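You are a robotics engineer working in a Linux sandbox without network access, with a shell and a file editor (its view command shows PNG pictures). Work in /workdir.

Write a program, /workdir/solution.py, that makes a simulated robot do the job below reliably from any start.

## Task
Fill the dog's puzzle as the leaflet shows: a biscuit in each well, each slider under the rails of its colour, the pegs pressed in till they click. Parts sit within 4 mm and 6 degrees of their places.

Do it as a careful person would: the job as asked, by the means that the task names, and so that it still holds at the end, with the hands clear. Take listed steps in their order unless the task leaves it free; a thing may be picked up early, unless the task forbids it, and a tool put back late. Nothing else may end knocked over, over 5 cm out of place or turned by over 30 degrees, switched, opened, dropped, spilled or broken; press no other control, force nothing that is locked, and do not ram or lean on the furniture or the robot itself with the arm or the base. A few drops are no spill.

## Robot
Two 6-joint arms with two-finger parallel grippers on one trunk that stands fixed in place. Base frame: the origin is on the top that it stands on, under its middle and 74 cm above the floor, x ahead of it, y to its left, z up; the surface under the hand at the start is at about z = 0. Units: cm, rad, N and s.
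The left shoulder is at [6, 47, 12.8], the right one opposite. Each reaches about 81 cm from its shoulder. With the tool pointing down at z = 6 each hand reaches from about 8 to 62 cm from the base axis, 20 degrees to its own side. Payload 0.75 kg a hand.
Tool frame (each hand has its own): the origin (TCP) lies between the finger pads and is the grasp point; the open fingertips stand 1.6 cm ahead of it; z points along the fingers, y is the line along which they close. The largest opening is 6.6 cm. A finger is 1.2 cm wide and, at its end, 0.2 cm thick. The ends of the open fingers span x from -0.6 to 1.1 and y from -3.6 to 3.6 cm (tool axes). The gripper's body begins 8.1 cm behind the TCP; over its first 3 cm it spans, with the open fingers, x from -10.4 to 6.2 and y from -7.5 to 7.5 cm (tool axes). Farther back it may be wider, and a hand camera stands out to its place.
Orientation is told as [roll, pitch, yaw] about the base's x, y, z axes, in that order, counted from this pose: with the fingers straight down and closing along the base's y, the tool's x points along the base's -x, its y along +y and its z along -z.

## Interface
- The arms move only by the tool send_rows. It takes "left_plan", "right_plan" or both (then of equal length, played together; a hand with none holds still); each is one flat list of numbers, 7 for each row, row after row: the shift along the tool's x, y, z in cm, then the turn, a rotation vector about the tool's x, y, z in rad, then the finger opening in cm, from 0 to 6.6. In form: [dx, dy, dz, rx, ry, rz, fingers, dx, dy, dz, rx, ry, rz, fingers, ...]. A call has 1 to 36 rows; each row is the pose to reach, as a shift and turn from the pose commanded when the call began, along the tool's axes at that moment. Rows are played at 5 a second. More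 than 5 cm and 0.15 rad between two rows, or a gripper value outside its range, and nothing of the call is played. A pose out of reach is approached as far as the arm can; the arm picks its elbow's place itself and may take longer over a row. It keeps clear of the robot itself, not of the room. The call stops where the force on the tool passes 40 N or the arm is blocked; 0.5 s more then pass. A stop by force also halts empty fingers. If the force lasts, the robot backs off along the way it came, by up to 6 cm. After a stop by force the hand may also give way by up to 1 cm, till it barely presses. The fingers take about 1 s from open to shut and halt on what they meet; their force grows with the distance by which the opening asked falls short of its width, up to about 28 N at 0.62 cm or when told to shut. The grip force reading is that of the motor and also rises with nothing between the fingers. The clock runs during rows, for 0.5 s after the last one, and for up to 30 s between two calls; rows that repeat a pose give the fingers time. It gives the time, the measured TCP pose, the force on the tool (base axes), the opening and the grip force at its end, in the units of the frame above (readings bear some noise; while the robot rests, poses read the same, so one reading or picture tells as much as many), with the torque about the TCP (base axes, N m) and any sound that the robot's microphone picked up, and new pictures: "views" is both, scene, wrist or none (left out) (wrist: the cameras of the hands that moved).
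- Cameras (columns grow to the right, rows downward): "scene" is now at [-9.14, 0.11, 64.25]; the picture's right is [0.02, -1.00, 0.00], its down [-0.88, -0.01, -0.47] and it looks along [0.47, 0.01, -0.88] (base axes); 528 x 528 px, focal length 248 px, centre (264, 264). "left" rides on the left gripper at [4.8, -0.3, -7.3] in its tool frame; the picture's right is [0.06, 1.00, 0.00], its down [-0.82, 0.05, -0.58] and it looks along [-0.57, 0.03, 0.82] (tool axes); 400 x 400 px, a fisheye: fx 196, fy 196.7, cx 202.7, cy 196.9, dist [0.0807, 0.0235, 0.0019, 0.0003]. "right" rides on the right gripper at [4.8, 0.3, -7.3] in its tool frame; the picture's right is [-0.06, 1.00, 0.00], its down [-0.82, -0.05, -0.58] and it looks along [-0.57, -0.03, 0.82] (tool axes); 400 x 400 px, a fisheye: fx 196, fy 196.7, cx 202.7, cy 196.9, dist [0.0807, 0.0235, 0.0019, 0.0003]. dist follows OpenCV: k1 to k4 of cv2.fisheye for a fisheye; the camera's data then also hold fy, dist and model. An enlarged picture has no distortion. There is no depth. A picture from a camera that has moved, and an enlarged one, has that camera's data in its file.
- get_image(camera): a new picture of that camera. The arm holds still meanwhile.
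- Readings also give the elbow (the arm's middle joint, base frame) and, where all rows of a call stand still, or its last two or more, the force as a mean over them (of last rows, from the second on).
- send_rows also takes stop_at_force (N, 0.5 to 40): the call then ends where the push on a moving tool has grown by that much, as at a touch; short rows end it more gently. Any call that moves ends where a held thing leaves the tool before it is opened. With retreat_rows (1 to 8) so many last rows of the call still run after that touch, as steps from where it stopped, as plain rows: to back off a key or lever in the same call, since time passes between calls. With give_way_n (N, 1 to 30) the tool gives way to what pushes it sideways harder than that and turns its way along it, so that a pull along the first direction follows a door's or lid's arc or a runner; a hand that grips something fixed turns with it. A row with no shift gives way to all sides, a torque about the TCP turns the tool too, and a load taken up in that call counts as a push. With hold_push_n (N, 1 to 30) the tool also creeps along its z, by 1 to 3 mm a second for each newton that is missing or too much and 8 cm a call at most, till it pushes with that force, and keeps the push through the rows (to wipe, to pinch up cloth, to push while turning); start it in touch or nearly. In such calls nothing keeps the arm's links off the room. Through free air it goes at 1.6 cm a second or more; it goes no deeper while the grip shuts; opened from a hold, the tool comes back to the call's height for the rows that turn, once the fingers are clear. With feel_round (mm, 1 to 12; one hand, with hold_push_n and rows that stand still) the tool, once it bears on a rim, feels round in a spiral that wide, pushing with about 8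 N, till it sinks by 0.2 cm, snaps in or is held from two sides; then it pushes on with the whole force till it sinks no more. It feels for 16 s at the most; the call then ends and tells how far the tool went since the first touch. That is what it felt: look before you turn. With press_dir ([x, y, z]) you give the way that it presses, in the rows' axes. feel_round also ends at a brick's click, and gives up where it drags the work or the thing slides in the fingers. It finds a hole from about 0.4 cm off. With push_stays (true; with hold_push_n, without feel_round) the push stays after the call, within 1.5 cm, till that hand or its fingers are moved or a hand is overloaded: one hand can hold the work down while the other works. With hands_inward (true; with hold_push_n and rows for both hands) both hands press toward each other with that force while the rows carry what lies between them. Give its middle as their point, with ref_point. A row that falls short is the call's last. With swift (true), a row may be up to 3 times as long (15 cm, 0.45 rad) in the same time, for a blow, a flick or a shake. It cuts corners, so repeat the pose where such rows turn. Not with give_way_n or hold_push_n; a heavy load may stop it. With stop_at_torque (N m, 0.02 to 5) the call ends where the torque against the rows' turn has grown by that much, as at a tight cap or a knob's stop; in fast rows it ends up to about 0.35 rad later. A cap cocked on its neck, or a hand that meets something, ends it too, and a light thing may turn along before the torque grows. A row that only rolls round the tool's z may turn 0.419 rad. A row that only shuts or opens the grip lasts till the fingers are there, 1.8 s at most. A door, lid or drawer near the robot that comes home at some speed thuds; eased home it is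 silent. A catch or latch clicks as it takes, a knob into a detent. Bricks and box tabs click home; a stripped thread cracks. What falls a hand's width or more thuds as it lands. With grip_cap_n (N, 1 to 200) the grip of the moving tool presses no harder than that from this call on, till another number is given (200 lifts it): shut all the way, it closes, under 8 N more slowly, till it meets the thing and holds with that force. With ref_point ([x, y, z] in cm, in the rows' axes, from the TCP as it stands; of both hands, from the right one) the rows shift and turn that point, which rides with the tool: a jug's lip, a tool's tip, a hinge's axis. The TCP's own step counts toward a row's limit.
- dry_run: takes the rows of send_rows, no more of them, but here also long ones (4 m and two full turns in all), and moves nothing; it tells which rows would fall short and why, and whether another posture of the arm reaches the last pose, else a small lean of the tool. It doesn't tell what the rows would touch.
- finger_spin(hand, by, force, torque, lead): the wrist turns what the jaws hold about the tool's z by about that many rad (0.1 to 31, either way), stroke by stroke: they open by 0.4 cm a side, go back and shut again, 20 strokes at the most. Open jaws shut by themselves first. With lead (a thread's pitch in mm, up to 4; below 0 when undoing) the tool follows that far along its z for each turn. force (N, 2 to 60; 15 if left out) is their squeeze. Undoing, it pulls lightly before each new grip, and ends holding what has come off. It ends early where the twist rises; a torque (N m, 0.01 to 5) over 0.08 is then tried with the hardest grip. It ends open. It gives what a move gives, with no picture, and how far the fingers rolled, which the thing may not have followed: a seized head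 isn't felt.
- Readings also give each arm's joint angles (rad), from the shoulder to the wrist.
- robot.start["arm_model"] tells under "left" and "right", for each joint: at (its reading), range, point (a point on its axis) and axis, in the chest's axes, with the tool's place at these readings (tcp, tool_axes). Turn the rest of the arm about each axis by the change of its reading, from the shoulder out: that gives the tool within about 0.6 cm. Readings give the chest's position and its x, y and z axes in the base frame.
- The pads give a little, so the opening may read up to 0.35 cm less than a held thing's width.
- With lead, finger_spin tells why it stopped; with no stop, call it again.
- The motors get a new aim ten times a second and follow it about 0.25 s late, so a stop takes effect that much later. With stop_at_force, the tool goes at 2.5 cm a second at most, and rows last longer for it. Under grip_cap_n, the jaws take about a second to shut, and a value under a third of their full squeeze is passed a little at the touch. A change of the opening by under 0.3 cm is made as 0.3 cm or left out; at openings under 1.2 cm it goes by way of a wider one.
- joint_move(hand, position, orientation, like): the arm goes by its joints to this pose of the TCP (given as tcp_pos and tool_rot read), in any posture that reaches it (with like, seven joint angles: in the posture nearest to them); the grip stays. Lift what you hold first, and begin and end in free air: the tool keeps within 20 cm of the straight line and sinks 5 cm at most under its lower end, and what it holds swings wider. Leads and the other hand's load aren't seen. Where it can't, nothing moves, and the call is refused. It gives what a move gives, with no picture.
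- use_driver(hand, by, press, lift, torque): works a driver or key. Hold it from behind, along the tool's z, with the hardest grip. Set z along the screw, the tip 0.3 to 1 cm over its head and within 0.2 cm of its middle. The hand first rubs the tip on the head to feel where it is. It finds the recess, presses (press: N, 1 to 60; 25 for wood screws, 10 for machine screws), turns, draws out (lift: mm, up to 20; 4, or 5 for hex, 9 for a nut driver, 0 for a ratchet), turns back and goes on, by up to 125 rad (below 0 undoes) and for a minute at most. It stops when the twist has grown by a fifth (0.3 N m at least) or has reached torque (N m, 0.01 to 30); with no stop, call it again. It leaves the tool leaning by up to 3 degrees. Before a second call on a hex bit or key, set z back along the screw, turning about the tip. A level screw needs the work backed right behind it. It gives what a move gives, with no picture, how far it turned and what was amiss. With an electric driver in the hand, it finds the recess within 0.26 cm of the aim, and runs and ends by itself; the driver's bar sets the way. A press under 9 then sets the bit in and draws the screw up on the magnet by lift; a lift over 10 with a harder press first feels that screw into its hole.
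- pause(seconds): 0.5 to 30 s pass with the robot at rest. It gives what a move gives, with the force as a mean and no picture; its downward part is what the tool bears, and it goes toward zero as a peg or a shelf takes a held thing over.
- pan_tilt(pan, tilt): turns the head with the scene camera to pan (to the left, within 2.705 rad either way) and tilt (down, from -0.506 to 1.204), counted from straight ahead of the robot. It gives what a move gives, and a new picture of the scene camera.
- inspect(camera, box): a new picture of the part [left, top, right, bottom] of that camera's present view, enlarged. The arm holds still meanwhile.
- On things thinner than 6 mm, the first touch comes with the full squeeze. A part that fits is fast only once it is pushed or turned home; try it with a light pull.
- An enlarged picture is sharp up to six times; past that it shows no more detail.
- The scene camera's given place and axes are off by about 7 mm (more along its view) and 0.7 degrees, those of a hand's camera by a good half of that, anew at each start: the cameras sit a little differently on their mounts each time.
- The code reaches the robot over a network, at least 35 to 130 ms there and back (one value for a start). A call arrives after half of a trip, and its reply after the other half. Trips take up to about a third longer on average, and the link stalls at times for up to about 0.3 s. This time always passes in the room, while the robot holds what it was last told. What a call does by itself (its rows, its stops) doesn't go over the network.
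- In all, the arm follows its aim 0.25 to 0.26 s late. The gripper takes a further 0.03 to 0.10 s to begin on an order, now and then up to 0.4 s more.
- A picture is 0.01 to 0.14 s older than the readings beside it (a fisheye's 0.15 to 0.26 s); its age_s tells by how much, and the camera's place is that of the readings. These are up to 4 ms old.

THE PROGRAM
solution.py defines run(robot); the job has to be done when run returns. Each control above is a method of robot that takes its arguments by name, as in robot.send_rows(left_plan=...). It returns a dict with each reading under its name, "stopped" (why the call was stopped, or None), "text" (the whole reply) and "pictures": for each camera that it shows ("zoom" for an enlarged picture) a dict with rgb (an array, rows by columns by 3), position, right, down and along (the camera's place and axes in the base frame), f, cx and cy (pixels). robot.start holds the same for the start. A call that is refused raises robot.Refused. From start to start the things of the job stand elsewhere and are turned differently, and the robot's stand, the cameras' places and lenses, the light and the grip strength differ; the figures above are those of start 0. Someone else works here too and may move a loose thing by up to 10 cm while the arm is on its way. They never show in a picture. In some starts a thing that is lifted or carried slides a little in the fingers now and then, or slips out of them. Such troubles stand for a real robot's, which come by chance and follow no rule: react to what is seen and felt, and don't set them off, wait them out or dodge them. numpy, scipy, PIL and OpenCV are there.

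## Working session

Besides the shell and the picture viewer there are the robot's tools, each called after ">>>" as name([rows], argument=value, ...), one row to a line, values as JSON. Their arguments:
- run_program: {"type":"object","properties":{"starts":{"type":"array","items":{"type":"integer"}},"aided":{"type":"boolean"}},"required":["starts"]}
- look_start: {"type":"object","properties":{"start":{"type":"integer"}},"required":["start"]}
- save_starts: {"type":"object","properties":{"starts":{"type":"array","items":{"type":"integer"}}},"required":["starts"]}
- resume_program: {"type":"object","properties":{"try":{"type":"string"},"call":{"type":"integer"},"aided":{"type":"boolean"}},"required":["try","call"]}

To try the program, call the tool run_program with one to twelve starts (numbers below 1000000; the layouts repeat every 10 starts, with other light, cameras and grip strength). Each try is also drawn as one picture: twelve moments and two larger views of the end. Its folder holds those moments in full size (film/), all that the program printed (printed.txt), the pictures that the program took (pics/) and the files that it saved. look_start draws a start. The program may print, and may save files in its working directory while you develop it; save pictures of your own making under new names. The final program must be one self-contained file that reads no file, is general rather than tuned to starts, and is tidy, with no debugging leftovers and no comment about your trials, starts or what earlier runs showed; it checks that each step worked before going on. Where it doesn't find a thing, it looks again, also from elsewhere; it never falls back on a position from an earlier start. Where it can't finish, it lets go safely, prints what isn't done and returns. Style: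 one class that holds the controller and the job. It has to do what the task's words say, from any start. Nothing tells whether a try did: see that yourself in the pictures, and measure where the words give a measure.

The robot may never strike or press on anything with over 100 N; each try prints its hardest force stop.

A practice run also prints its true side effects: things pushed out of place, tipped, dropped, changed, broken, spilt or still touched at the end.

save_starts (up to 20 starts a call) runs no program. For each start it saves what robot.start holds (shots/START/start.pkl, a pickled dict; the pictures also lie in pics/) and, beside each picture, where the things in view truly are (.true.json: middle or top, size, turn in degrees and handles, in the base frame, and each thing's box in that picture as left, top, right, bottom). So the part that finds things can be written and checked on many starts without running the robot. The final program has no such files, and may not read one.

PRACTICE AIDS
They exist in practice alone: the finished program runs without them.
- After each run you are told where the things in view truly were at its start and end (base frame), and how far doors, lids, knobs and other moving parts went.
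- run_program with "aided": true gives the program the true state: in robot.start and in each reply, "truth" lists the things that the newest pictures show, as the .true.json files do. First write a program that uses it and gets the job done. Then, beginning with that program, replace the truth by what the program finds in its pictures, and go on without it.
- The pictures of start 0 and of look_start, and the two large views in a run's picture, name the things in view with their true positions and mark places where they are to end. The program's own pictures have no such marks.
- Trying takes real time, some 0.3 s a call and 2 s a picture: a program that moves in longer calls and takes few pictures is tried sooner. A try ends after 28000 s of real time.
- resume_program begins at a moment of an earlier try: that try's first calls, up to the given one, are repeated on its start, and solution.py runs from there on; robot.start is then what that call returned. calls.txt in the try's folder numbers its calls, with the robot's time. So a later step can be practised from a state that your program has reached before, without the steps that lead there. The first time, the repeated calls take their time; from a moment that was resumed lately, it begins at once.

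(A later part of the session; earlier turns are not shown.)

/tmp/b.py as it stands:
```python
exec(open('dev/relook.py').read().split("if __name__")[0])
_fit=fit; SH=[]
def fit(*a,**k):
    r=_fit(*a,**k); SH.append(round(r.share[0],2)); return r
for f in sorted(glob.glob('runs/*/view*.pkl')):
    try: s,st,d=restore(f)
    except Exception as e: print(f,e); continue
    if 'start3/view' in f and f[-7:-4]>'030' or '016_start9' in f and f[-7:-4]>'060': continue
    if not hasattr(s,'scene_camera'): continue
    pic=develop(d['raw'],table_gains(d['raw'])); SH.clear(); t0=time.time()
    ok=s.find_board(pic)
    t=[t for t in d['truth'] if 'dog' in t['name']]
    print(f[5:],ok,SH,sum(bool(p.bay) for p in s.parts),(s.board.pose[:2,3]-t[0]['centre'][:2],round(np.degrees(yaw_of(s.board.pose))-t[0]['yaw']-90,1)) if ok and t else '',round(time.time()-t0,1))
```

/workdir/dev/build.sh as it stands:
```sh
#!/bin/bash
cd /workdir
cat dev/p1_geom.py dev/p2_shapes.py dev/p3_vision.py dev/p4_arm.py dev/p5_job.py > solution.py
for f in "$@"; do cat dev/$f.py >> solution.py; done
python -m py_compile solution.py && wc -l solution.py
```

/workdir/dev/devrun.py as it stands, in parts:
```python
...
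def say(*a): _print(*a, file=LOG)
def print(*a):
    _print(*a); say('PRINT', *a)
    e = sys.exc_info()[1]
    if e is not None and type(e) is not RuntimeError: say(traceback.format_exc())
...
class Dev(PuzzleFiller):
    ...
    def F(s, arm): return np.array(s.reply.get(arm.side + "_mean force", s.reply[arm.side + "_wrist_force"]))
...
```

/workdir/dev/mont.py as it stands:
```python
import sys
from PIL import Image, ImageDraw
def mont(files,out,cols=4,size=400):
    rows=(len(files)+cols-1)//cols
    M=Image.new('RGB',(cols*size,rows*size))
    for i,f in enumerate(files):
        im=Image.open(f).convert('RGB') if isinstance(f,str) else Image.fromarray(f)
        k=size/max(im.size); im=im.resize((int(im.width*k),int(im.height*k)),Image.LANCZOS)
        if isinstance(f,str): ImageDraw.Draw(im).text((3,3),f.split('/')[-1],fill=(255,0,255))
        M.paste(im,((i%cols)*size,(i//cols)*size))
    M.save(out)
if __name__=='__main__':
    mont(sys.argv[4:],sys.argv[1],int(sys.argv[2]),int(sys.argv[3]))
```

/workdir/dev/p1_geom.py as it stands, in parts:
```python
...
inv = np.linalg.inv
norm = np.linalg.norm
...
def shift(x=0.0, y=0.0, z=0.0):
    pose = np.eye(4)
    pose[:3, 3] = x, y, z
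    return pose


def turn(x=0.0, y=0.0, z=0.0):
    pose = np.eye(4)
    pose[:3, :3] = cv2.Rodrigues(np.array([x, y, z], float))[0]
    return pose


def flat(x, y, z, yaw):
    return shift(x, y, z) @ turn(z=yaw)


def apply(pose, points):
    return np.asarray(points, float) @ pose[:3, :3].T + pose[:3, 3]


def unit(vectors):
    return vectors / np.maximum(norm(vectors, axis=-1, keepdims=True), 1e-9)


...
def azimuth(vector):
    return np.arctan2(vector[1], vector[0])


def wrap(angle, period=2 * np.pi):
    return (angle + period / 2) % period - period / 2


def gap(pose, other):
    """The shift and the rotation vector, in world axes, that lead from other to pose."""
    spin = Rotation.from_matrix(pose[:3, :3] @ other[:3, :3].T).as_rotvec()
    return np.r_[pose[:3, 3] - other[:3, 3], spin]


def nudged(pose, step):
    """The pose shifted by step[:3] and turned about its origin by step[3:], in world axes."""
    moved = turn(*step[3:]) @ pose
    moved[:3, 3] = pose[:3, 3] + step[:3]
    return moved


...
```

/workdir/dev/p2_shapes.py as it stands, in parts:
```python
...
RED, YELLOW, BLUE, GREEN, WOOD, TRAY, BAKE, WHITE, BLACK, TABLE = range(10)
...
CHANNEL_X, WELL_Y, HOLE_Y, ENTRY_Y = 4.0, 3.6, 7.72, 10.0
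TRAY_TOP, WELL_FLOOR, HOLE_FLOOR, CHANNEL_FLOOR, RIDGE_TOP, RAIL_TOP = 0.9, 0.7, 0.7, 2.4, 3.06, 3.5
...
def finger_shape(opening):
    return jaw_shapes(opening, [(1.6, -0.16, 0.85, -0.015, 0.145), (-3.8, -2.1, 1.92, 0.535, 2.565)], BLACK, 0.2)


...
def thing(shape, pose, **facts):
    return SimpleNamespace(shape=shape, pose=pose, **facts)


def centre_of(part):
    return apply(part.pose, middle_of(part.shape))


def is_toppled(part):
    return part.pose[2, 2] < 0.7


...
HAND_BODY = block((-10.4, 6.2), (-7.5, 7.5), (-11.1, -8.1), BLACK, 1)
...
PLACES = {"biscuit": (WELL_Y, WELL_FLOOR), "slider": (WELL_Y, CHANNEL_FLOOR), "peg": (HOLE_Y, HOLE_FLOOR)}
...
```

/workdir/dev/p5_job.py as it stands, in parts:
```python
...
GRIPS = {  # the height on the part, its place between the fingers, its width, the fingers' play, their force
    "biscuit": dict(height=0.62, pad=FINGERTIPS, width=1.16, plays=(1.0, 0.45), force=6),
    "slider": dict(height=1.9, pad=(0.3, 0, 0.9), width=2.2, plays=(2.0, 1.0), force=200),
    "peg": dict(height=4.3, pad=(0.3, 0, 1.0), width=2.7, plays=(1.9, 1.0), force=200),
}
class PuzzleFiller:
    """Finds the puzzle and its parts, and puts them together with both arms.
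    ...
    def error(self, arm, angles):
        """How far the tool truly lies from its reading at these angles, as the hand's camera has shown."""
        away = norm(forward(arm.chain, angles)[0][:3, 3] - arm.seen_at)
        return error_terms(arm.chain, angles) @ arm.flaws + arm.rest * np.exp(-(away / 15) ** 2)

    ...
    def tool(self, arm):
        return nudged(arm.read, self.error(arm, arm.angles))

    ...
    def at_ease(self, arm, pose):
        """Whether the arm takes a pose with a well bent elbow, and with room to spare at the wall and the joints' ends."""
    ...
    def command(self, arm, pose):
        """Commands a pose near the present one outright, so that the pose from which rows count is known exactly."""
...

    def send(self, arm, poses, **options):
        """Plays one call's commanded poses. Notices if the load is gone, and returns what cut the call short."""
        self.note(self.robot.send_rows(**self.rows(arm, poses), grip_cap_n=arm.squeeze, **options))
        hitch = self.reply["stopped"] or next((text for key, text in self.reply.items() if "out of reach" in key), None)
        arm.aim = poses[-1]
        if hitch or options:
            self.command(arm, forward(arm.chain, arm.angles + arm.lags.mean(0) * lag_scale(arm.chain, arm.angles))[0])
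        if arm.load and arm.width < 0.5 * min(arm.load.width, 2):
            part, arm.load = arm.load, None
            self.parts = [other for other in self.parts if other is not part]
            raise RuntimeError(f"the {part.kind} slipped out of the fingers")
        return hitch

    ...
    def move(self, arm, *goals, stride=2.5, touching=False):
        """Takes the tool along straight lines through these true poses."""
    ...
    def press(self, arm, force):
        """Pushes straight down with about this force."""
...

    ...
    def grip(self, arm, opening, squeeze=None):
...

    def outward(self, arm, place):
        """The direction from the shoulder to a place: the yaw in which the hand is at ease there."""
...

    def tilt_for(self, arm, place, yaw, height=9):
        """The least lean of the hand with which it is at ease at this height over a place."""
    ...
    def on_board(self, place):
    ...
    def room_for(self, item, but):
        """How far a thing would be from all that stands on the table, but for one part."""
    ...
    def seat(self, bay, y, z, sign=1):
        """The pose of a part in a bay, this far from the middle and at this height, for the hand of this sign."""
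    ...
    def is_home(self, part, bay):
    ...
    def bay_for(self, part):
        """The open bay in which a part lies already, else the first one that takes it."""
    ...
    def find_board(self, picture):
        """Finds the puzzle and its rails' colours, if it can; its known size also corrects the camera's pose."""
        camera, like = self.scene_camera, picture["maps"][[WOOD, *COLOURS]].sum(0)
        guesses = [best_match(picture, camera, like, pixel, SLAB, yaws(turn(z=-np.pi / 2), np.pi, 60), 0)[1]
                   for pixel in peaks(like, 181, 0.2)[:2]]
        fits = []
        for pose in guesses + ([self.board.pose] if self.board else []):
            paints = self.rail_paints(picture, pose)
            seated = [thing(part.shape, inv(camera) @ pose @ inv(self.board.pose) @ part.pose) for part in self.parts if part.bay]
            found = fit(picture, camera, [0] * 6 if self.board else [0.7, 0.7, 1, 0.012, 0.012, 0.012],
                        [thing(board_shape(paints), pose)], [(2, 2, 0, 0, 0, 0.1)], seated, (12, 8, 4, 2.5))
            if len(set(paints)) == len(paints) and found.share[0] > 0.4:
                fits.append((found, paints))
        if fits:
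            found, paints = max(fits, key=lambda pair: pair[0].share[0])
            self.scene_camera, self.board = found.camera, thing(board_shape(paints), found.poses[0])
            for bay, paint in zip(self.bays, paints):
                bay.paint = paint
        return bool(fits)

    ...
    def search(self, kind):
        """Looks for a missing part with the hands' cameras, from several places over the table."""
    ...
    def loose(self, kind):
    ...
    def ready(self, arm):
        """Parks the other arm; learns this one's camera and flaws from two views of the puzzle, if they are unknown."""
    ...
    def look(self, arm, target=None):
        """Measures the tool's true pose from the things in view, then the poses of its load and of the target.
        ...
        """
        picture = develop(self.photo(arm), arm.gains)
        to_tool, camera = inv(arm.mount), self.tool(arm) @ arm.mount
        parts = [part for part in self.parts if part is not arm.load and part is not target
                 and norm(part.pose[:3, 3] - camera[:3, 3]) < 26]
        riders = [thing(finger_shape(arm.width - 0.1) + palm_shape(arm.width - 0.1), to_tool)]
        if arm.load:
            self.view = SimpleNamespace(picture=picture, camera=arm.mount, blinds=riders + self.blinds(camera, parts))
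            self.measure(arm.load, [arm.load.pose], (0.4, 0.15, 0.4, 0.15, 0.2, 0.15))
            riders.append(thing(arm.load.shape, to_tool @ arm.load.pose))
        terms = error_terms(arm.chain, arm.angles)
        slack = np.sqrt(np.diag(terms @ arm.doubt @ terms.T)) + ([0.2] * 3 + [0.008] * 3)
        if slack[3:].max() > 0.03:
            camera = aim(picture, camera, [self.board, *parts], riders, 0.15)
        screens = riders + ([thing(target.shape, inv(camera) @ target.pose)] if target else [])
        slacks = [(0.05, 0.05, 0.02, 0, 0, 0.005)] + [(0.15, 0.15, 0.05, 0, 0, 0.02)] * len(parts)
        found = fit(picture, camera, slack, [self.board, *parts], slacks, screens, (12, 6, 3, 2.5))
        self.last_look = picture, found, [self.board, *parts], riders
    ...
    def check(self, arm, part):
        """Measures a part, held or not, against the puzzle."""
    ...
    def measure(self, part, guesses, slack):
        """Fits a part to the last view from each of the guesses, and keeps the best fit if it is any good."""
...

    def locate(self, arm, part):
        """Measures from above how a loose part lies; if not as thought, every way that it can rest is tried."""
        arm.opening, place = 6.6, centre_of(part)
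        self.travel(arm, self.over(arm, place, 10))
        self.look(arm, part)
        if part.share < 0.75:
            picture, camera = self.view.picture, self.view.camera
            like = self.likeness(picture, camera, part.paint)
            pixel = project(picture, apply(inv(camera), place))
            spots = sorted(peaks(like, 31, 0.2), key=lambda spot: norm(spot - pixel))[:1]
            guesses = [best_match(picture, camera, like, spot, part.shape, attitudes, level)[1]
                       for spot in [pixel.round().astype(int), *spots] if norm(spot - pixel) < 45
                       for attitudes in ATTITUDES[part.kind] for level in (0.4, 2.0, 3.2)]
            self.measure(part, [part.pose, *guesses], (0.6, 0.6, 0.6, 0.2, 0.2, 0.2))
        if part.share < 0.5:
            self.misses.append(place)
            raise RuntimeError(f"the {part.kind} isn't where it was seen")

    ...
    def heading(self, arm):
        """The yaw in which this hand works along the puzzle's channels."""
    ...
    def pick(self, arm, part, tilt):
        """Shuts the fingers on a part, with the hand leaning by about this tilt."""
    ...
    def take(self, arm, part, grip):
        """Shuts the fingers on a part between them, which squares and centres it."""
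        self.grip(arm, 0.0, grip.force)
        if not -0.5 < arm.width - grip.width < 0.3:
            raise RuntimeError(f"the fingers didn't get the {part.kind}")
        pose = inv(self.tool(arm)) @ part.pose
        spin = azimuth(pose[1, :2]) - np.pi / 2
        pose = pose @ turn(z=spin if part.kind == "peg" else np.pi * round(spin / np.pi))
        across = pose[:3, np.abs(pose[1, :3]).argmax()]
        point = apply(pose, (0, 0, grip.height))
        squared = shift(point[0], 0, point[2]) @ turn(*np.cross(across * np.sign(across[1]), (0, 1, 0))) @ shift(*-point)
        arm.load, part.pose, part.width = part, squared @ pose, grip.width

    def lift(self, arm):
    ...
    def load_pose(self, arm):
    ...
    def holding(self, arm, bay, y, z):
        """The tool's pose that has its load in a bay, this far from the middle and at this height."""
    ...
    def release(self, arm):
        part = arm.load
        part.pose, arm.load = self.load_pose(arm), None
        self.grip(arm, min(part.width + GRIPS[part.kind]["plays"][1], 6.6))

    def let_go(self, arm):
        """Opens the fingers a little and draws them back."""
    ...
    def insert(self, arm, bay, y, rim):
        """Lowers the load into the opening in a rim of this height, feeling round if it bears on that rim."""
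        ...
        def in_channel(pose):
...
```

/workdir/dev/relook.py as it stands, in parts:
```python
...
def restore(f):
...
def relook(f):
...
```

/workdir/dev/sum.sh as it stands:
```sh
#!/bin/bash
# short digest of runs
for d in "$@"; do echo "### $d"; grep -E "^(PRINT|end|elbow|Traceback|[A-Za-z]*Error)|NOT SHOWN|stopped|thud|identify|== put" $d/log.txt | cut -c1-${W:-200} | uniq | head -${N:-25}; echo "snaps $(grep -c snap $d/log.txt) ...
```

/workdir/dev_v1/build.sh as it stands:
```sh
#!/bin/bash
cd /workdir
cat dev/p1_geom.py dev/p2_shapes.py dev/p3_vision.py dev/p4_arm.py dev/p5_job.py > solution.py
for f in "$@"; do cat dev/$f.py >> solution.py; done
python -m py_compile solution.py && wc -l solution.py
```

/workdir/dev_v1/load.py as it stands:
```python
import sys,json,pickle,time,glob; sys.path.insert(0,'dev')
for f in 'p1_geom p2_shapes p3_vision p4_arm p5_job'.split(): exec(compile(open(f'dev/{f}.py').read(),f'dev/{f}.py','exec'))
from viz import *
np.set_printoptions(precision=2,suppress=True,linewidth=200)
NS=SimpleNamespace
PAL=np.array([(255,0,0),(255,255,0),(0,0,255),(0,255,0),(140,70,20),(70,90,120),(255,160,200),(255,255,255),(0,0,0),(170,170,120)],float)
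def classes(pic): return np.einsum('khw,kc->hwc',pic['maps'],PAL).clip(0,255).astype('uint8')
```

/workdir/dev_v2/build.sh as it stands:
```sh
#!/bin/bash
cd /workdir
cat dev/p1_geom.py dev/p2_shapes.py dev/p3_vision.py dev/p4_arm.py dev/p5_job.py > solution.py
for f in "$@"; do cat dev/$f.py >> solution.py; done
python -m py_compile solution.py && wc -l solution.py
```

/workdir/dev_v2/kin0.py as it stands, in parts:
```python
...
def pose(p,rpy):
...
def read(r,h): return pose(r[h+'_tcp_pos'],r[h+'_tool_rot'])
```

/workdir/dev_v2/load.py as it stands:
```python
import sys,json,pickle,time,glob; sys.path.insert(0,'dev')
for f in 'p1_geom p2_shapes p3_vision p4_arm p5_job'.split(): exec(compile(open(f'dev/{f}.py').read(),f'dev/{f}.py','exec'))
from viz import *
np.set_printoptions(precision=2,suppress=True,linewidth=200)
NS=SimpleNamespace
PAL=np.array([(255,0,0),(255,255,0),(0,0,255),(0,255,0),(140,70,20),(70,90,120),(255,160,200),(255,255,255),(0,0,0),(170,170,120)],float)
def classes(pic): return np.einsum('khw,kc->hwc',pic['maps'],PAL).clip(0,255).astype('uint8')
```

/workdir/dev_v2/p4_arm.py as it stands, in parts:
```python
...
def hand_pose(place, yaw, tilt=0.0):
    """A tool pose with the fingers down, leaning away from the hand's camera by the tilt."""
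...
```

```bash
cd /workdir; cat > dev/ed.py <<'E'
import re
class Ed:
    def __init__(s,f): s.f='/workdir/dev/'+f+'.py'; s.p=open(s.f).read()
    def sub(s,a,b,n=1):
        assert s.p.count(a)==n,(s.p.count(a),a); s.p=s.p.replace(a,b); s.save()
    def method(s,name,text):
        """replace a method or function by name"""
        m=re.search(r'^( *)def '+name+r'\(.*?(?=^\1(?:def |# ---)|^(?:def |class |# ---)|\Z)',s.p,re.S|re.M); assert m,name
        tail=re.search(r'\n*\Z',m.group(0)).group(0)
        s.p=s.p[:m.start()]+(text.strip('\n')+tail if text.strip() else '')+s.p[m.end():]; s.save()
    def save(s): open(s.f,'w').write(s.p)
E
python - <<'E'
import sys; sys.path.insert(0,'/workdir/dev')
from ed import Ed
e=Ed('p5_job')
e.sub("found.share[0] > 0.4:\n                fits.append","found.share[0] > 0.5:\n                fits.append")
e.sub("            self.measure(arm.load, [arm.load.pose], (0.4, 0.15, 0.4, 0.15, 0.2, 0.15))\n","            self.measure_load(arm.load)\n")
e.sub('''    def locate(self, arm, part):
''','''    def measure_load(self, part):
        """Measures how a part sits in the fingers. It counts as having turned there only if that fits clearly better."""
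        about_grip = np.eye(6)
        about_grip[:3, 3:] = np.cross(part.taken[:3, 2] * part.grip.height, np.eye(3)).T
        self.measure(part, [part.taken], about_grip * (0.3, 0.02, 0.3, 0.02, 0.03, 0.1))
        firm = part.pose, part.share
        self.measure(part, [part.taken], about_grip * (0.4, 0.03, 0.4, 0.08, 0.2, 0.15))
        if part.share > firm[1] + 0.1:
            part.taken = part.pose
        else:
            part.pose, part.share = firm

    def locate(self, arm, part):
''')
e.sub("        arm.load, part.pose, part.width = part, squared @ pose, grip.width\n","        arm.load, part.grip = part, grip\n        part.pose = part.taken = squared @ pose\n")
e.sub("min(arm.load.width, 2)","min(arm.load.grip.width, 2)")
e.sub('min(part.width + GRIPS[part.kind]["plays"][1], 6.6)','min(part.grip.width + part.grip.plays[1], 6.6)')
E
cat > /tmp/bench.py <<'E'
exec(open('dev/relook.py').read().split("if __name__")[0])
mode=sys.argv[1]
_outline=outline; _fit=fit
if 'B' in mode:
    def outline(picture,camera,movers,others):
        r=_outline(picture,camera,movers,others)
        keep=~((r.paint==WOOD)&(r.local[:,2]<0.05))
        return NS(**{k:v[keep] for k,v in vars(r).items()})
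if 'C' in mode:
    def fit(picture,camera,cs,things,slacks,riders=(),reaches=(8,4,2.5)):
        if np.any(cs): reaches=(6,3,2.5)
        return _fit(picture,camera,cs,things,slacks,riders,reaches)
out=[]
for f in sorted(glob.glob('runs/01[046]*/look*.pkl')):
    if 'start3/' in f and f[-7:-4]>'022' or '016_start9' in f and f[-7:-4]>'034' or '014_start9' in f and f[-7:-4]>'085': continue
    s,st,d=restore(f); arm,t=st['arm'],st['target']
    if t is None or not s.on_board(t.pose[:3,3]): continue
    before=s.tool(arm); PuzzleFiller.look(s,arm,t); found=s.last_look[1]
    T=d['truth']; bd=[x for x in T if 'dog' in x['name']]; c=[x for x in T if t.kind in x['name'] and 'board' not in x['name']]
    if not bd or not c or t.share<.5: continue
    tb=flat(*bd[0]['centre'][:2],0,wrap(np.radians(bd[0]['yaw']+90),np.pi))
    want=apply(inv(s.board.pose),centre_of(t)); p=min((apply(inv(tb),x['centre']) for x in c),key=lambda p:norm(p-want))
    out.append((f[5:-4],t.kind,want-p,found.share[0],norm(gap(s.tool(arm),before)[:3])))
for k in PLACES:
    e=np.array([o[2] for o in out if o[1]==k]); print(mode,k,len(e),'mean',e.mean(0),'rms',np.sqrt((e**2).mean(0)),'share',np.mean([o[3] for o in out if o[1]==k]).round(2))
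print([(o[0],o[1][0],o[2].round(2).tolist()) for o in out if norm(o[2][:2])>.28])
E
for m in A B; do python /tmp/bench.py $m & done; wait; for m in C BC; do python /tmp/bench.py $m & done; wait
```

```text
Traceback (most recent call last):
  File "/tmp/bench.py", line 19, in <module>
    T=d['truth']; bd=[x for x in T if 'dog' in x['name']]; c=[x for x in T if t.kind in x['name'] and 'board' not in x['name']]
                                                                              ^^^^^^
AttributeError: 'types.SimpleNamespace' object has no attribute 'kind'
Traceback (most recent call last):
  File "/tmp/bench.py", line 19, in <module>
    T=d['truth']; bd=[x for x in T if 'dog' in x['name']]; c=[x for x in T if t.kind in x['name'] and 'board' not in x['name']]
                                                                              ^^^^^^
AttributeError: 'types.SimpleNamespace' object has no attribute 'kind'
Traceback (most recent call last):
  File "/tmp/bench.py", line 19, in <module>
    T=d['truth']; bd=[x for x in T if 'dog' in x['name']]; c=[x for x in T if t.kind in x['name'] and 'board' not in x['name']]
                                                                              ^^^^^^
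AttributeError: 'types.SimpleNamespace' object has no attribute 'kind'
Traceback (most recent call last):
  File "/tmp/bench.py", line 19, in <module>
    T=d['truth']; bd=[x for x in T if 'dog' in x['name']]; c=[x for x in T if t.kind in x['name'] and 'board' not in x['name']]
                                                                              ^^^^^^
AttributeError: 'types.SimpleNamespace' object has no attribute 'kind'
```

```bash
cd /workdir; sed -i "s/if t is None or not/if t is None or not hasattr(t,'kind') or not/" /tmp/bench.py; export OMP_NUM_THREADS=1 OPENBLAS_NUM_THREADS=1; for m in A B; do python /tmp/bench.py $m > /tmp/o$m & done; wait; for m in C BC; do python /tmp/bench.py $m > /tmp/o$m & done; wait; cat /tmp/o{A,B,C,BC} | cut -c1-900
```

```text
A biscuit 19 mean [ 0.02  0.02 -0.19] rms [0.06 0.05 0.2 ] share 0.78
A slider 31 mean [-0.    0.08 -0.01] rms [0.08 0.47 0.11] share 0.76
A peg 19 mean [-0.07 -0.04  0.2 ] rms [0.15 0.14 0.33] share 0.84
[('014_start9/look045', 's', [-0.04, 2.53, 0.07]), ('016_start14/look064', 's', [-0.1, -0.36, -0.1]), ('016_start14/look092', 'p', [-0.57, 0.31, 1.15]), ('016_start9/look031', 's', [-0.04, 0.43, -0.04])]
B biscuit 19 mean [ 0.02  0.02 -0.19] rms [0.06 0.05 0.2 ] share 0.78
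B slider 31 mean [-0.    0.05 -0.01] rms [0.07 0.46 0.11] share 0.77
B peg 19 mean [-0.07 -0.04  0.2 ] rms [0.15 0.14 0.33] share 0.84
[('014_start9/look045', 's', [-0.04, 2.53, 0.07]), ('016_start14/look064', 's', [-0.1, -0.36, -0.1]), ('016_start14/look092', 'p', [-0.57, 0.31, 1.15])]
C biscuit 19 mean [ 0.02  0.02 -0.19] rms [0.06 0.05 0.19] share 0.78
C slider 30 mean [ 0.    0.08 -0.02] rms [0.08 0.48 0.12] share 0.76
C peg 19 mean [-0.07 -0.04  0.2 ] rms [0.15 0.14 0.33] share 0.84
[('014_start9/look045', 's', [-0.04, 2.53, 0.07]), ('016_start14/look064', 's', [-0.11, -0.36, -0.1]), ('016_start14/look092', 'p', [-0.57, 0.31, 1.14]), ('016_start14/look093', 'p', [-0.23, 0.17, 0.58]), ('016_start9/look031', 's', [-0.04, 0.31, -0.06])]
BC biscuit 19 mean [ 0.02  0.02 -0.19] rms [0.06 0.05 0.19] share 0.78
BC slider 30 mean [ 0.    0.05 -0.02] rms [0.08 0.47 0.12] share 0.77
BC peg 19 mean [-0.07 -0.04  0.2 ] rms [0.15 0.14 0.33] share 0.84
[('014_start9/look045', 's', [-0.04, 2.53, 0.07]), ('016_start14/look064', 's', [-0.11, -0.36, -0.1]), ('016_start14/look092', 'p', [-0.57, 0.31, 1.14]), ('016_start14/look093', 'p', [-0.23, 0.17, 0.58])]
```

```bash
cd /workdir; grep "^look 45 " runs/014_start9/log.txt | cut -c1-250; python dev/relook.py 014_start9 45 | cut -c1-250;  python dev/relook.py 016_start14 64 | cut -c1-250; python dev/mont.py /tmp/a.png 2 600 /tmp/re/look045.jpg /tmp/re/look064.jpg
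```

```text
look 45 #177 left corr [0. 0. 0.] [0. 0. 0.] all 0.34/312 brd 0.36 | slider 0.85 at [ 3.84 -3.37  2.47] yaw 1.9 lean [ 0.6 -0.1] | est-true [-0.05  2.53  0.07] z [2.4, 5.4] tyaw -1 tilt 0
look 45 #0 left corr [0. 0. 0.] [0. 0. 0.] all 0.37/312 brd 0.40 | slider 0.85 at [ 3.84 -3.37  2.47] yaw 1.8 lean [ 0.6 -0.1] | est-true [-0.04  2.53  0.07] z [2.4, 5.4] tyaw -1 tilt 0
look 64 #0 left corr [-0.03 -0.01 -0.  ] [-0.3 -0.6  0.2] all 0.64/196 brd 0.70 | slider 0.85 at [  4.01 -11.72   2.3 ] yaw 0.0 lean [-0.2  0.8] | est-true [-0.1  -0.36 -0.1 ] z [2.4, 5.4] tyaw 0 tilt 0
```

View /tmp/a.png

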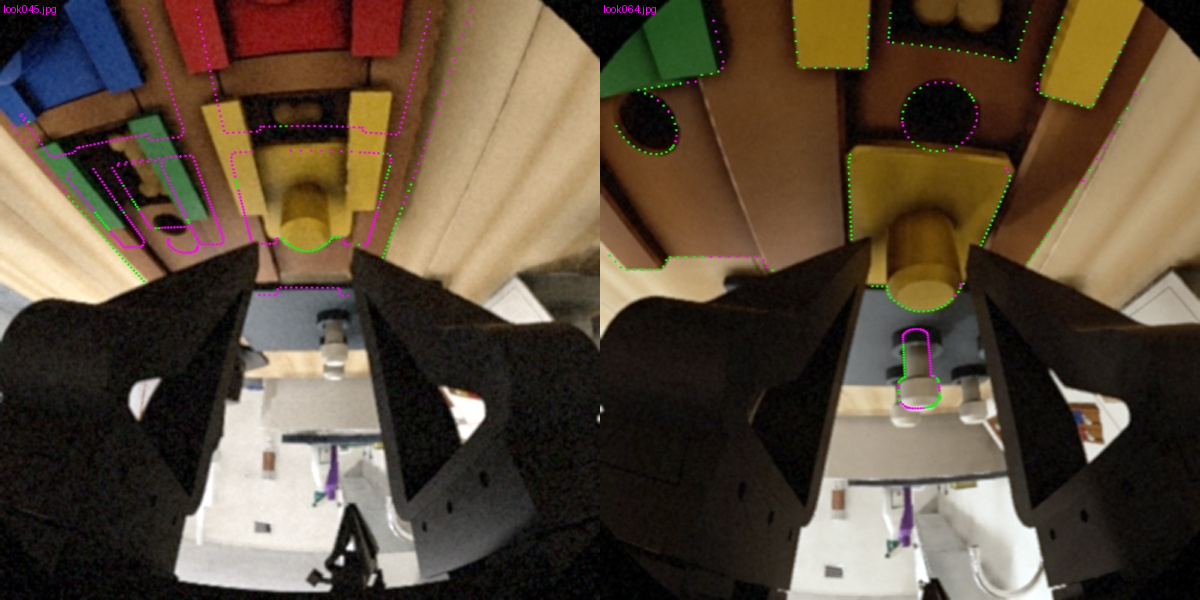

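```bash
cd /workdir; python - <<'E'
import sys; sys.path.insert(0,'/workdir/dev')
from ed import Ed
e=Ed('p3_vision')
e.sub('''            rim = (view * first).sum(1) * (view * second).sum(1) < 0
''','''            rim = (view * first).sum(1) * (view * second).sum(1) < 0
            rim &= (body.paint != WOOD) | (point[:, 2] > 0.05)  # the puzzle's foot blends into its shadow
''')
e.sub('''from its first guess; or such changes as the columns of a matrix. Riders, posed in the camera's axes, only hide what is behind them.
    Returns''','''from its first guess; or it gives such changes as the columns of a matrix.
    Riders, posed in the camera's axes, only hide what is behind them.
    Returns''')
e=Ed('p5_job')
e.sub("self.parts, self.trays, self.sockets, self.misses = [], [], [], []\n","self.parts, self.trays, self.sockets, self.misses, self.grasps, self.sounds = [], [], [], [], [], []\n")
e.sub('''        self.reply = reply
''','''        self.reply = reply
        self.sounds.append(reply.get("heard") or "")
''')
e.sub('''    def rows(self, arm, poses):
''','''    def clears_body(self, arm, pose):
        """Whether the hand keeps clear of the robot itself in this pose, even if it strays toward the shoulder."""
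        aim = shift(*0.5 * unit(arm.chain.points[0, :2] - pose[:2, 3])) @ nudged(pose, -self.error(arm, arm.angles))
        return "robot's body" not in self.robot.dry_run(**self.rows(arm, [shift(z=6) @ aim, aim]))["text"]

    def rows(self, arm, poses):
''')
e.method('tilt_for','''
    def easy_tilts(self, arm, place, yaw, height=9):
        """The leans with which the hand is at ease at this height over a place, the handiest first."""
        return [tilt for tilt in TILTS if self.at_ease(arm, hand_pose((*place[:2], height), yaw, tilt))] or [0.6]
''')
e.sub("self.tilt_for(arm, place, yaw, height))","self.easy_tilts(arm, place, yaw, height)[0])")
e.sub("ROUNDS = 20\n","ROUNDS = 20\nTILTS = np.radians([0, 5, 10, 15, 20, 25, 30, 35, -10, -20, -30])\n")
e.sub('''    def open_bays(self, kind):
''','''    def in_channel(self, pose, bay):
        x, y, z = (inv(self.board.pose) @ pose)[:3, 3]
        return abs(x - bay.x) < 0.4 and y * bay.end > 0 and z < CHANNEL_FLOOR + 0.4 and pose[2, 2] > 0.996

    def open_bays(self, kind):
''')
e.method('plan_grasp','''
    def plan_grasp(self, arm, part, bay):
        """The handiest grip that keeps clear of the part's neighbours; its hold is the tool's pose in the part's frame.

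        A direct grip is one with which the part can go straight to its bay.
        """
        grip = SimpleNamespace(**GRIPS[part.kind])
        farthest = self.seat(bay, ENTRY_Y if part.kind == "slider" else PLACES[part.kind][0], 0)[:3, 3]
        tilts = self.easy_tilts(arm, farthest, self.heading(arm))
        easy = self.outward(arm, part.pose[:3, 3])
        headings = easy + np.array([0, 0.8, -0.8, 1.57]) if part.kind == "peg" else azimuth(part.pose[:3, 0]) + np.array([0, np.pi])
        ways = [(tilt, 0, not is_toppled(part), 2 * abs(tilt - tilts[0])) for tilt in tilts]
        if not (part.kind == "slider" and self.in_channel(part.pose, bay)):
            ways += [(tilt, skew, False, 1.5 + abs(tilt) + 2 * abs(skew)) for tilt in (0, -0.35, 0.35) for skew in (0, 0.3, -0.3, 0.6, -0.6)]
        if is_toppled(part) and part.kind != "biscuit":
            headings, ways = [azimuth(part.pose[:3, 2])], [(tilt, 0, False, 2 * abs(tilt + 0.35)) for tilt in (-0.35, -0.25, -0.45)]
            if part.kind == "slider":
                grip.height, grip.width = 0.3, 5.96 if abs(part.pose[2, 0]) < abs(part.pose[2, 1]) else 4.58
        point = apply(part.pose, (0, 0, grip.height))
        if self.on_board(point):
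            point[2] = max(point[2], WELL_FLOOR + 0.85)
        options = []
        for yaw, (tilt, skew, direct, bother), roll, play in product(headings, ways, (0, 0.17, -0.17, 0.35, -0.35), grip.plays):
            tool = hand_pose(point, yaw + skew, tilt) @ turn(x=roll) @ shift(*-np.array(grip.pad))
            bother += 0.3 * abs(wrap(yaw - easy)) + 7 * abs(roll) + 0.2 * (play < grip.plays[0])
            bother += 0.4 * sum(norm(gap(tool, tried) * [1, 1, 1, 7, 7, 7]) < 0.8 for tried in self.grasps)
            options.append((bother, tool, min(grip.width + play + 3 * abs(skew), 6.6), direct))
        least = np.inf
        for bother, tool, opening, direct in sorted(options, key=lambda option: option[0]):
            if bother < least and self.at_ease(arm, tool) and self.at_ease(arm, shift(z=6) @ tool):
                cost = bother + 8 * max(0.0, 0.25 - self.room_for(thing(finger_shape(opening) + [HAND_BODY], tool), part))
                if cost < least and self.clears_body(arm, tool):
                    least, grip.hold, grip.opening, grip.direct = cost, inv(part.pose) @ tool, opening, direct
        if least == np.inf:
            raise RuntimeError(f"the {arm.side} arm can't take the {part.kind} as it lies")
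        return grip
''')
e.sub('''    def pick(self, arm, part, tilt):
        """Shuts the fingers on a part, with the hand leaning by about this tilt."""
        grip = self.plan_grasp(arm, part, tilt)
        arm.opening = grip.opening
''','''    def pick(self, arm, part, grip):
        """Brings the fingers round a part, correcting by the camera, and shuts them."""
        arm.opening = grip.opening
        self.grasps.append(part.pose @ grip.hold)
''')
e.sub('''            self.move(arm, self.holding(arm, bay, y, rim - 0.7), stride=0.3, touching=True)
            if self.load_pose(arm)[2, 3] > rim - 0.35:
''','''            self.move(arm, self.holding(arm, bay, y, rim - 0.55), stride=0.3, touching=True)
            if self.load_pose(arm)[2, 3] > rim - 0.35:
                self.press(arm, 6)
            if self.load_pose(arm)[2, 3] > rim - 0.35:
''')
e.method('place_slider','''
    def place_slider(self, arm, bay):
        """Lays the slider into the channel, unless it lies there already, and slides it under the rails to the stop."""
        def distance():
            return bay.end * (inv(self.board.pose) @ self.load_pose(arm))[1, 3]

        part = arm.load
        if not self.in_channel(self.load_pose(arm), bay):
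            self.lift(arm)
            self.insert(arm, bay, ENTRY_Y, RIDGE_TOP)
        self.press(arm, 0)
        self.release(arm)  # so that it comes to lie flat
        self.check(arm, part)
        if not self.in_channel(part.pose, bay):
            raise RuntimeError("the slider doesn't lie in its channel")
        self.take(arm, part, SimpleNamespace(**{**GRIPS["slider"], "force": 10}))
        steady = self.tool(arm)
        for _ in range(6):
            start, before = arm.read[:3, 3], distance()
            place = self.seat(bay, max(before - 2.3, WELL_Y - 0.3), CHANNEL_FLOOR - 0.12)[:3, 3]
            self.move(arm, shift(*(place - (steady @ part.pose)[:3, 3])) @ steady, stride=0.5, touching=True)
            self.check(arm, part)
            if distance() < WELL_Y + 0.15:
                return
            if norm(arm.read[:3, 3] - start) > before - distance() + 0.55:
                raise RuntimeError("the slider jams")
''')
e.method('place_peg','''
    def place_peg(self, arm, bay):
        """Sets the peg into its hole, unless it stands there already, and presses ever harder till it clicks."""
        self.sounds = []
        offset = (inv(self.seat(bay, HOLE_Y, CHANNEL_FLOOR)) @ self.load_pose(arm))[:3, 3]
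        if not (norm(offset[:2]) < 0.5 and offset[2] < -0.4):
            self.lift(arm)
            self.insert(arm, bay, HOLE_Y, CHANNEL_FLOOR)
        for force in (8, 14, 19, 24, 28, 32, 35):
            self.press(arm, force)
            arm.load.clicked = any("snap" in sound or "click" in sound for sound in self.sounds)
            if arm.load.clicked:
                break
        self.press(arm, 0)
''')
e.method('advance','''
    def advance(self, kind):
        """Brings the nearest loose part of this kind to its place with the arm on its side, or to where that is easier."""
        if not self.loose(kind):
            self.search(kind)
        part = min(self.loose(kind), key=lambda part: norm(centre_of(part) - self.board.pose[:3, 3]))
        arm = self.arms[0 if apply(inv(self.board.pose), centre_of(part))[1] > 0 else 1]
        self.ready(arm)
        for _ in range(3):
            self.locate(arm, part)
            bay = self.bay_for(part)
            if self.is_home(part, bay):
                part.bay, part.sure = bay, True
                return
            grip = self.plan_grasp(arm, part, bay)
            self.pick(arm, part, grip)
            if grip.direct:
                return self.place(arm, part, bay)
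            self.lift(arm)
            self.put_down(arm)
        raise RuntimeError(f"the {kind} can't be taken the right way round")

    def place(self, arm, part, bay):
        """Puts the load into its bay, draws the hand back and checks how it sits."""
        {"biscuit": self.place_biscuit, "slider": self.place_slider, "peg": self.place_peg}[part.kind](arm, bay)
        self.let_go(arm)
        if part.kind == "biscuit":
            part.pose = self.seat(bay, *PLACES[part.kind])
        self.check(arm, part)
        if not self.is_home(part, bay):
            raise RuntimeError(f"the {part.kind} doesn't sit right")
        part.bay = bay
''')
e.sub('''        goal = max(goals, key=lambda goal: min(3.0 if self.at_ease(arm, shift(z=8) @ goal) else -9,
''','''        goal = max(goals, key=lambda goal: min(3.0 if self.at_ease(arm, shift(z=8) @ goal) and self.clears_body(arm, goal) else -9,
''')
e=Ed('devrun')
e.sub("def plan_grasp(s, arm, part, tilt):\n        g = super().plan_grasp(arm, part, tilt)","def plan_grasp(s, arm, part, bay):\n        g = super().plan_grasp(arm, part, bay)")
e.sub("tilt {tilt:.2f} z-axis","{\"direct\" if g.direct else \"INDIRECT\"} z-axis")
e.sub("sockets misses wall stops","sockets misses wall stops grasps sounds")
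e.sub("            if extra: say(","            if extra and name != 'dry_run': say(")
e.sub("    def put_down(s, arm):","""    def command(s, arm, pose):
        b = arm.read; t = s.robot.t; super().command(arm, pose); say(f'  command #{s.robot.n} moved {gap(arm.read, b)[:3]} in {s.robot.t-t:.1f}s F {s.F(arm).round(0)}')
    def measure_load(s, part):
        t = part.taken; super().measure_load(part)
        if part.taken is not t: say('  LOOSE FIT', gap(part.taken, t)[:3], np.degrees(gap(part.taken, t)[3:]).round(1))
    def put_down(s, arm):""")
E
sed -i 's/NOT SHOWN|stopped/NOT SHOWN|LOOSE|INDIRECT|since the first|stopped/' dev/sum.sh
python /tmp/b.py | grep view001 | sed -E 's/np.float64//g; s/array//'; dev/build.sh devrun
```

```text
010_start0/view001.pkl True [(0.82), (0.12)] 0 (([ 0.06, -0.02]), (0.3)) 1.0
014_start9/view001.pkl True [(0.76), (0.05)] 0 (([ 0.72, -0.22]), (-0.4)) 1.2
016_start14/view001.pkl True [(0.72), (0.11)] 0 (([ 0.95, -0.1 ]), (0.1)) 1.0
016_start27/view001.pkl True [(0.78), (0.19)] 0 (([ 0.25, -0.68]), (0.3)) 1.1
016_start3/view001.pkl True [(0.82), (0.08)] 0 (([-0.7 ,  0.01]), (0.6)) 0.9
016_start9/view001.pkl True [(0.76), (0.05)] 0 (([ 0.71, -0.23]), (-0.4)) 1.1
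1496 solution.py
```

>>> run_program(starts=[3,9], aided=true)

```text
start 3: the program ran to its end; ended at 574 s after 523 calls; force stops 0; side effects: none; picture: runs/018_start3/film.png
truly, at the start (base frame, cm): dog puzzle board middle [15.8, -1.0, 1.7], turned -88.0 degrees; bone biscuit middle [15.6, -20.2, 1.6], turned 5.0 degrees; red slider middle [15.0, 21.9, 2.4], turned -90.0 degrees; bone biscuit middle [15.6, -25.1, 1.6], turned -5.0 degrees; yellow slider middle [15.0, 31.5, 2.4], turned -90.0 degrees; bone biscuit middle [15.6, -30.0, 1.6], turned 5.0 degrees; blue slider middle [24.0, 21.9, 2.4], turned -90.0 degrees; bone biscuit middle [15.7, -34.9, 1.6], turned -5.0 degrees; green slider middle [24.0, 31.5, 2.4], turned -90.0 degrees; locking peg middle [23.4, -23.4, 3.5], turned -90.0 degrees; locking peg middle [23.4, -31.4, 3.5], turned -90.0 degrees; locking peg middle [29.9, -23.4, 3.5], turned -90.0 degrees; locking peg middle [29.9, -31.4, 3.5], turned -90.0 degrees; leaflet middle [45.2, -37.5, 13.3], turned -90.0 degrees; biscuit board middle [22.4, -27.4, 1.1], turned -90.0 degrees; slider board middle [19.5, 26.7, 0.5], turned -90.0 degrees
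truly, at the end (base frame, cm): dog puzzle board middle [15.8, -0.3, 1.7], turned -89.0 degrees; red slider middle [19.6, 3.4, 3.9], turned -89.0 degrees; yellow slider middle [19.9, -3.9, 3.9], turned 91.0 degrees; blue slider middle [11.7, 3.2, 3.9], turned -89.0 degrees; green slider middle [11.9, -4.0, 3.9], turned -89.0 degrees; locking peg middle [19.6, 7.5, 3.3], turned -52.0 degrees; locking peg middle [20.0, -8.0, 3.4], turned -40.0 degrees; locking peg middle [11.6, 7.3, 3.3], turned -32.0 degrees; locking peg middle [12.0, -8.1, 3.3], turned -31.0 degrees; leaflet middle [45.2, -37.5, 13.3], turned -90.0 degrees; biscuit board middle [22.4, -27.5, 1.1], turned -90.0 degrees; slider board middle [19.5, 26.7, 0.5], turned -90.0 degrees
Trouble: the slider or the puzzle isn't where it should be
The puzzle is filled.

start 9: the program ran to its end; ended at 525 s after 402 calls; force stops 1, the hardest at 40 N; side effects: none; picture: runs/018_start9/film.png
truly, at the start (base frame, cm): dog puzzle board middle [22.7, -5.4, 1.7], turned -94.0 degrees; bone biscuit middle [19.9, -24.9, 1.6], turned 5.0 degrees; red slider middle [20.0, 16.9, 2.4], turned -90.0 degrees; bone biscuit middle [19.9, -29.8, 1.6], turned -5.0 degrees; yellow slider middle [20.0, 26.5, 2.4], turned -90.0 degrees; bone biscuit middle [19.9, -34.7, 1.6], turned 5.0 degrees; blue slider middle [29.0, 16.9, 2.4], turned -90.0 degrees; bone biscuit middle [19.9, -39.6, 1.6], turned -5.0 degrees; green slider middle [29.0, 26.5, 2.4], turned -90.0 degrees; locking peg middle [27.7, -28.2, 3.5], turned -90.0 degrees; locking peg middle [27.7, -36.2, 3.5], turned -90.0 degrees; locking peg middle [34.2, -28.2, 3.5], turned -90.0 degrees; locking peg middle [34.2, -36.2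, 3.5], turned -90.0 degrees; leaflet middle [53.4, -42.6, 13.3], turned -93.0 degrees; slider board middle [24.5, 21.7, 0.5], turned -90.0 degrees; biscuit board middle [26.7, -32.2, 1.1], turned -90.0 degrees
truly, at the end (base frame, cm): dog puzzle board middle [14.7, -11.8, 1.7], turned -152.0 degrees; bone biscuit middle [20.1, -13.5, 1.4], turned 28.0 degrees; red slider middle [35.9, 1.8, 1.5], turned -116.0 degrees; yellow slider middle [13.5, -17.0, 3.9], turned -152.0 degrees; blue slider middle [16.0, -6.6, 3.9], turned -152.0 degrees; green slider middle [9.7, -9.9, 3.9], turned -152.0 degrees; locking peg middle [27.7, -28.2, 3.5], turned -90.0 degrees; locking peg middle [27.7, -36.2, 3.5], turned -90.0 degrees; locking peg middle [34.2, -28.2, 3.5], turned -90.0 degrees; locking peg middle [34.2, -36.2, 3.5], turned -90.0 degrees; biscuit board middle [26.7, -32.2, 1.1], turned -90.0 degrees; leaflet middle [53.4, -42.6, 13.3], turned -93.0 degrees; slider board middle [24.5, 21.7, 0.5], turned -90.0 degrees
Trouble: the slider doesn't sit right
Trouble: the slider or the puzzle isn't where it should be
Trouble: the right arm was held up: stopped in row 2 (right hand): the force on the tool passed its limit at 40 N (the readings are from after the stop); the commanded pose is now the measured one
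Trouble: the slider doesn't lie in its channel
Trouble: the left arm can't reach [ 28.4 -28.5  10. ]
Trouble: the left arm can't reach [ 28.4 -28.5  10. ]
Trouble: the left arm can't reach [ 28.4 -28.5  10. ]
Trouble: the left arm can't reach [ 28.4 -28.5  10. ]
Trouble: the left arm can't reach [ 28.4 -28.5  10. ]
Trouble: the left arm can't reach [ 28.4 -28.5  10. ]
Trouble: the left arm can't reach [ 28.4 -28.5  10. ]
Trouble: the left arm can't reach [ 28.4 -28.5  10. ]
Trouble: the left arm can't reach [ 28.4 -28.5  10. ]
Trouble: the left arm can't reach [ 28.4 -28.5  10. ]
Trouble: the left arm can't reach [ 28.4 -28.5  10. ]
Trouble: the left arm can't reach [ 28.4 -28.5  10. ]
Trouble: the left arm can't reach [ 28.4 -28.5  10. ]
Trouble: the left arm can't reach [ 28.4 -28.5  10. ]
Not done: 0 of the biscuits.
Not done: 0 of the sliders.
Not done: 4 of the pegs.
```

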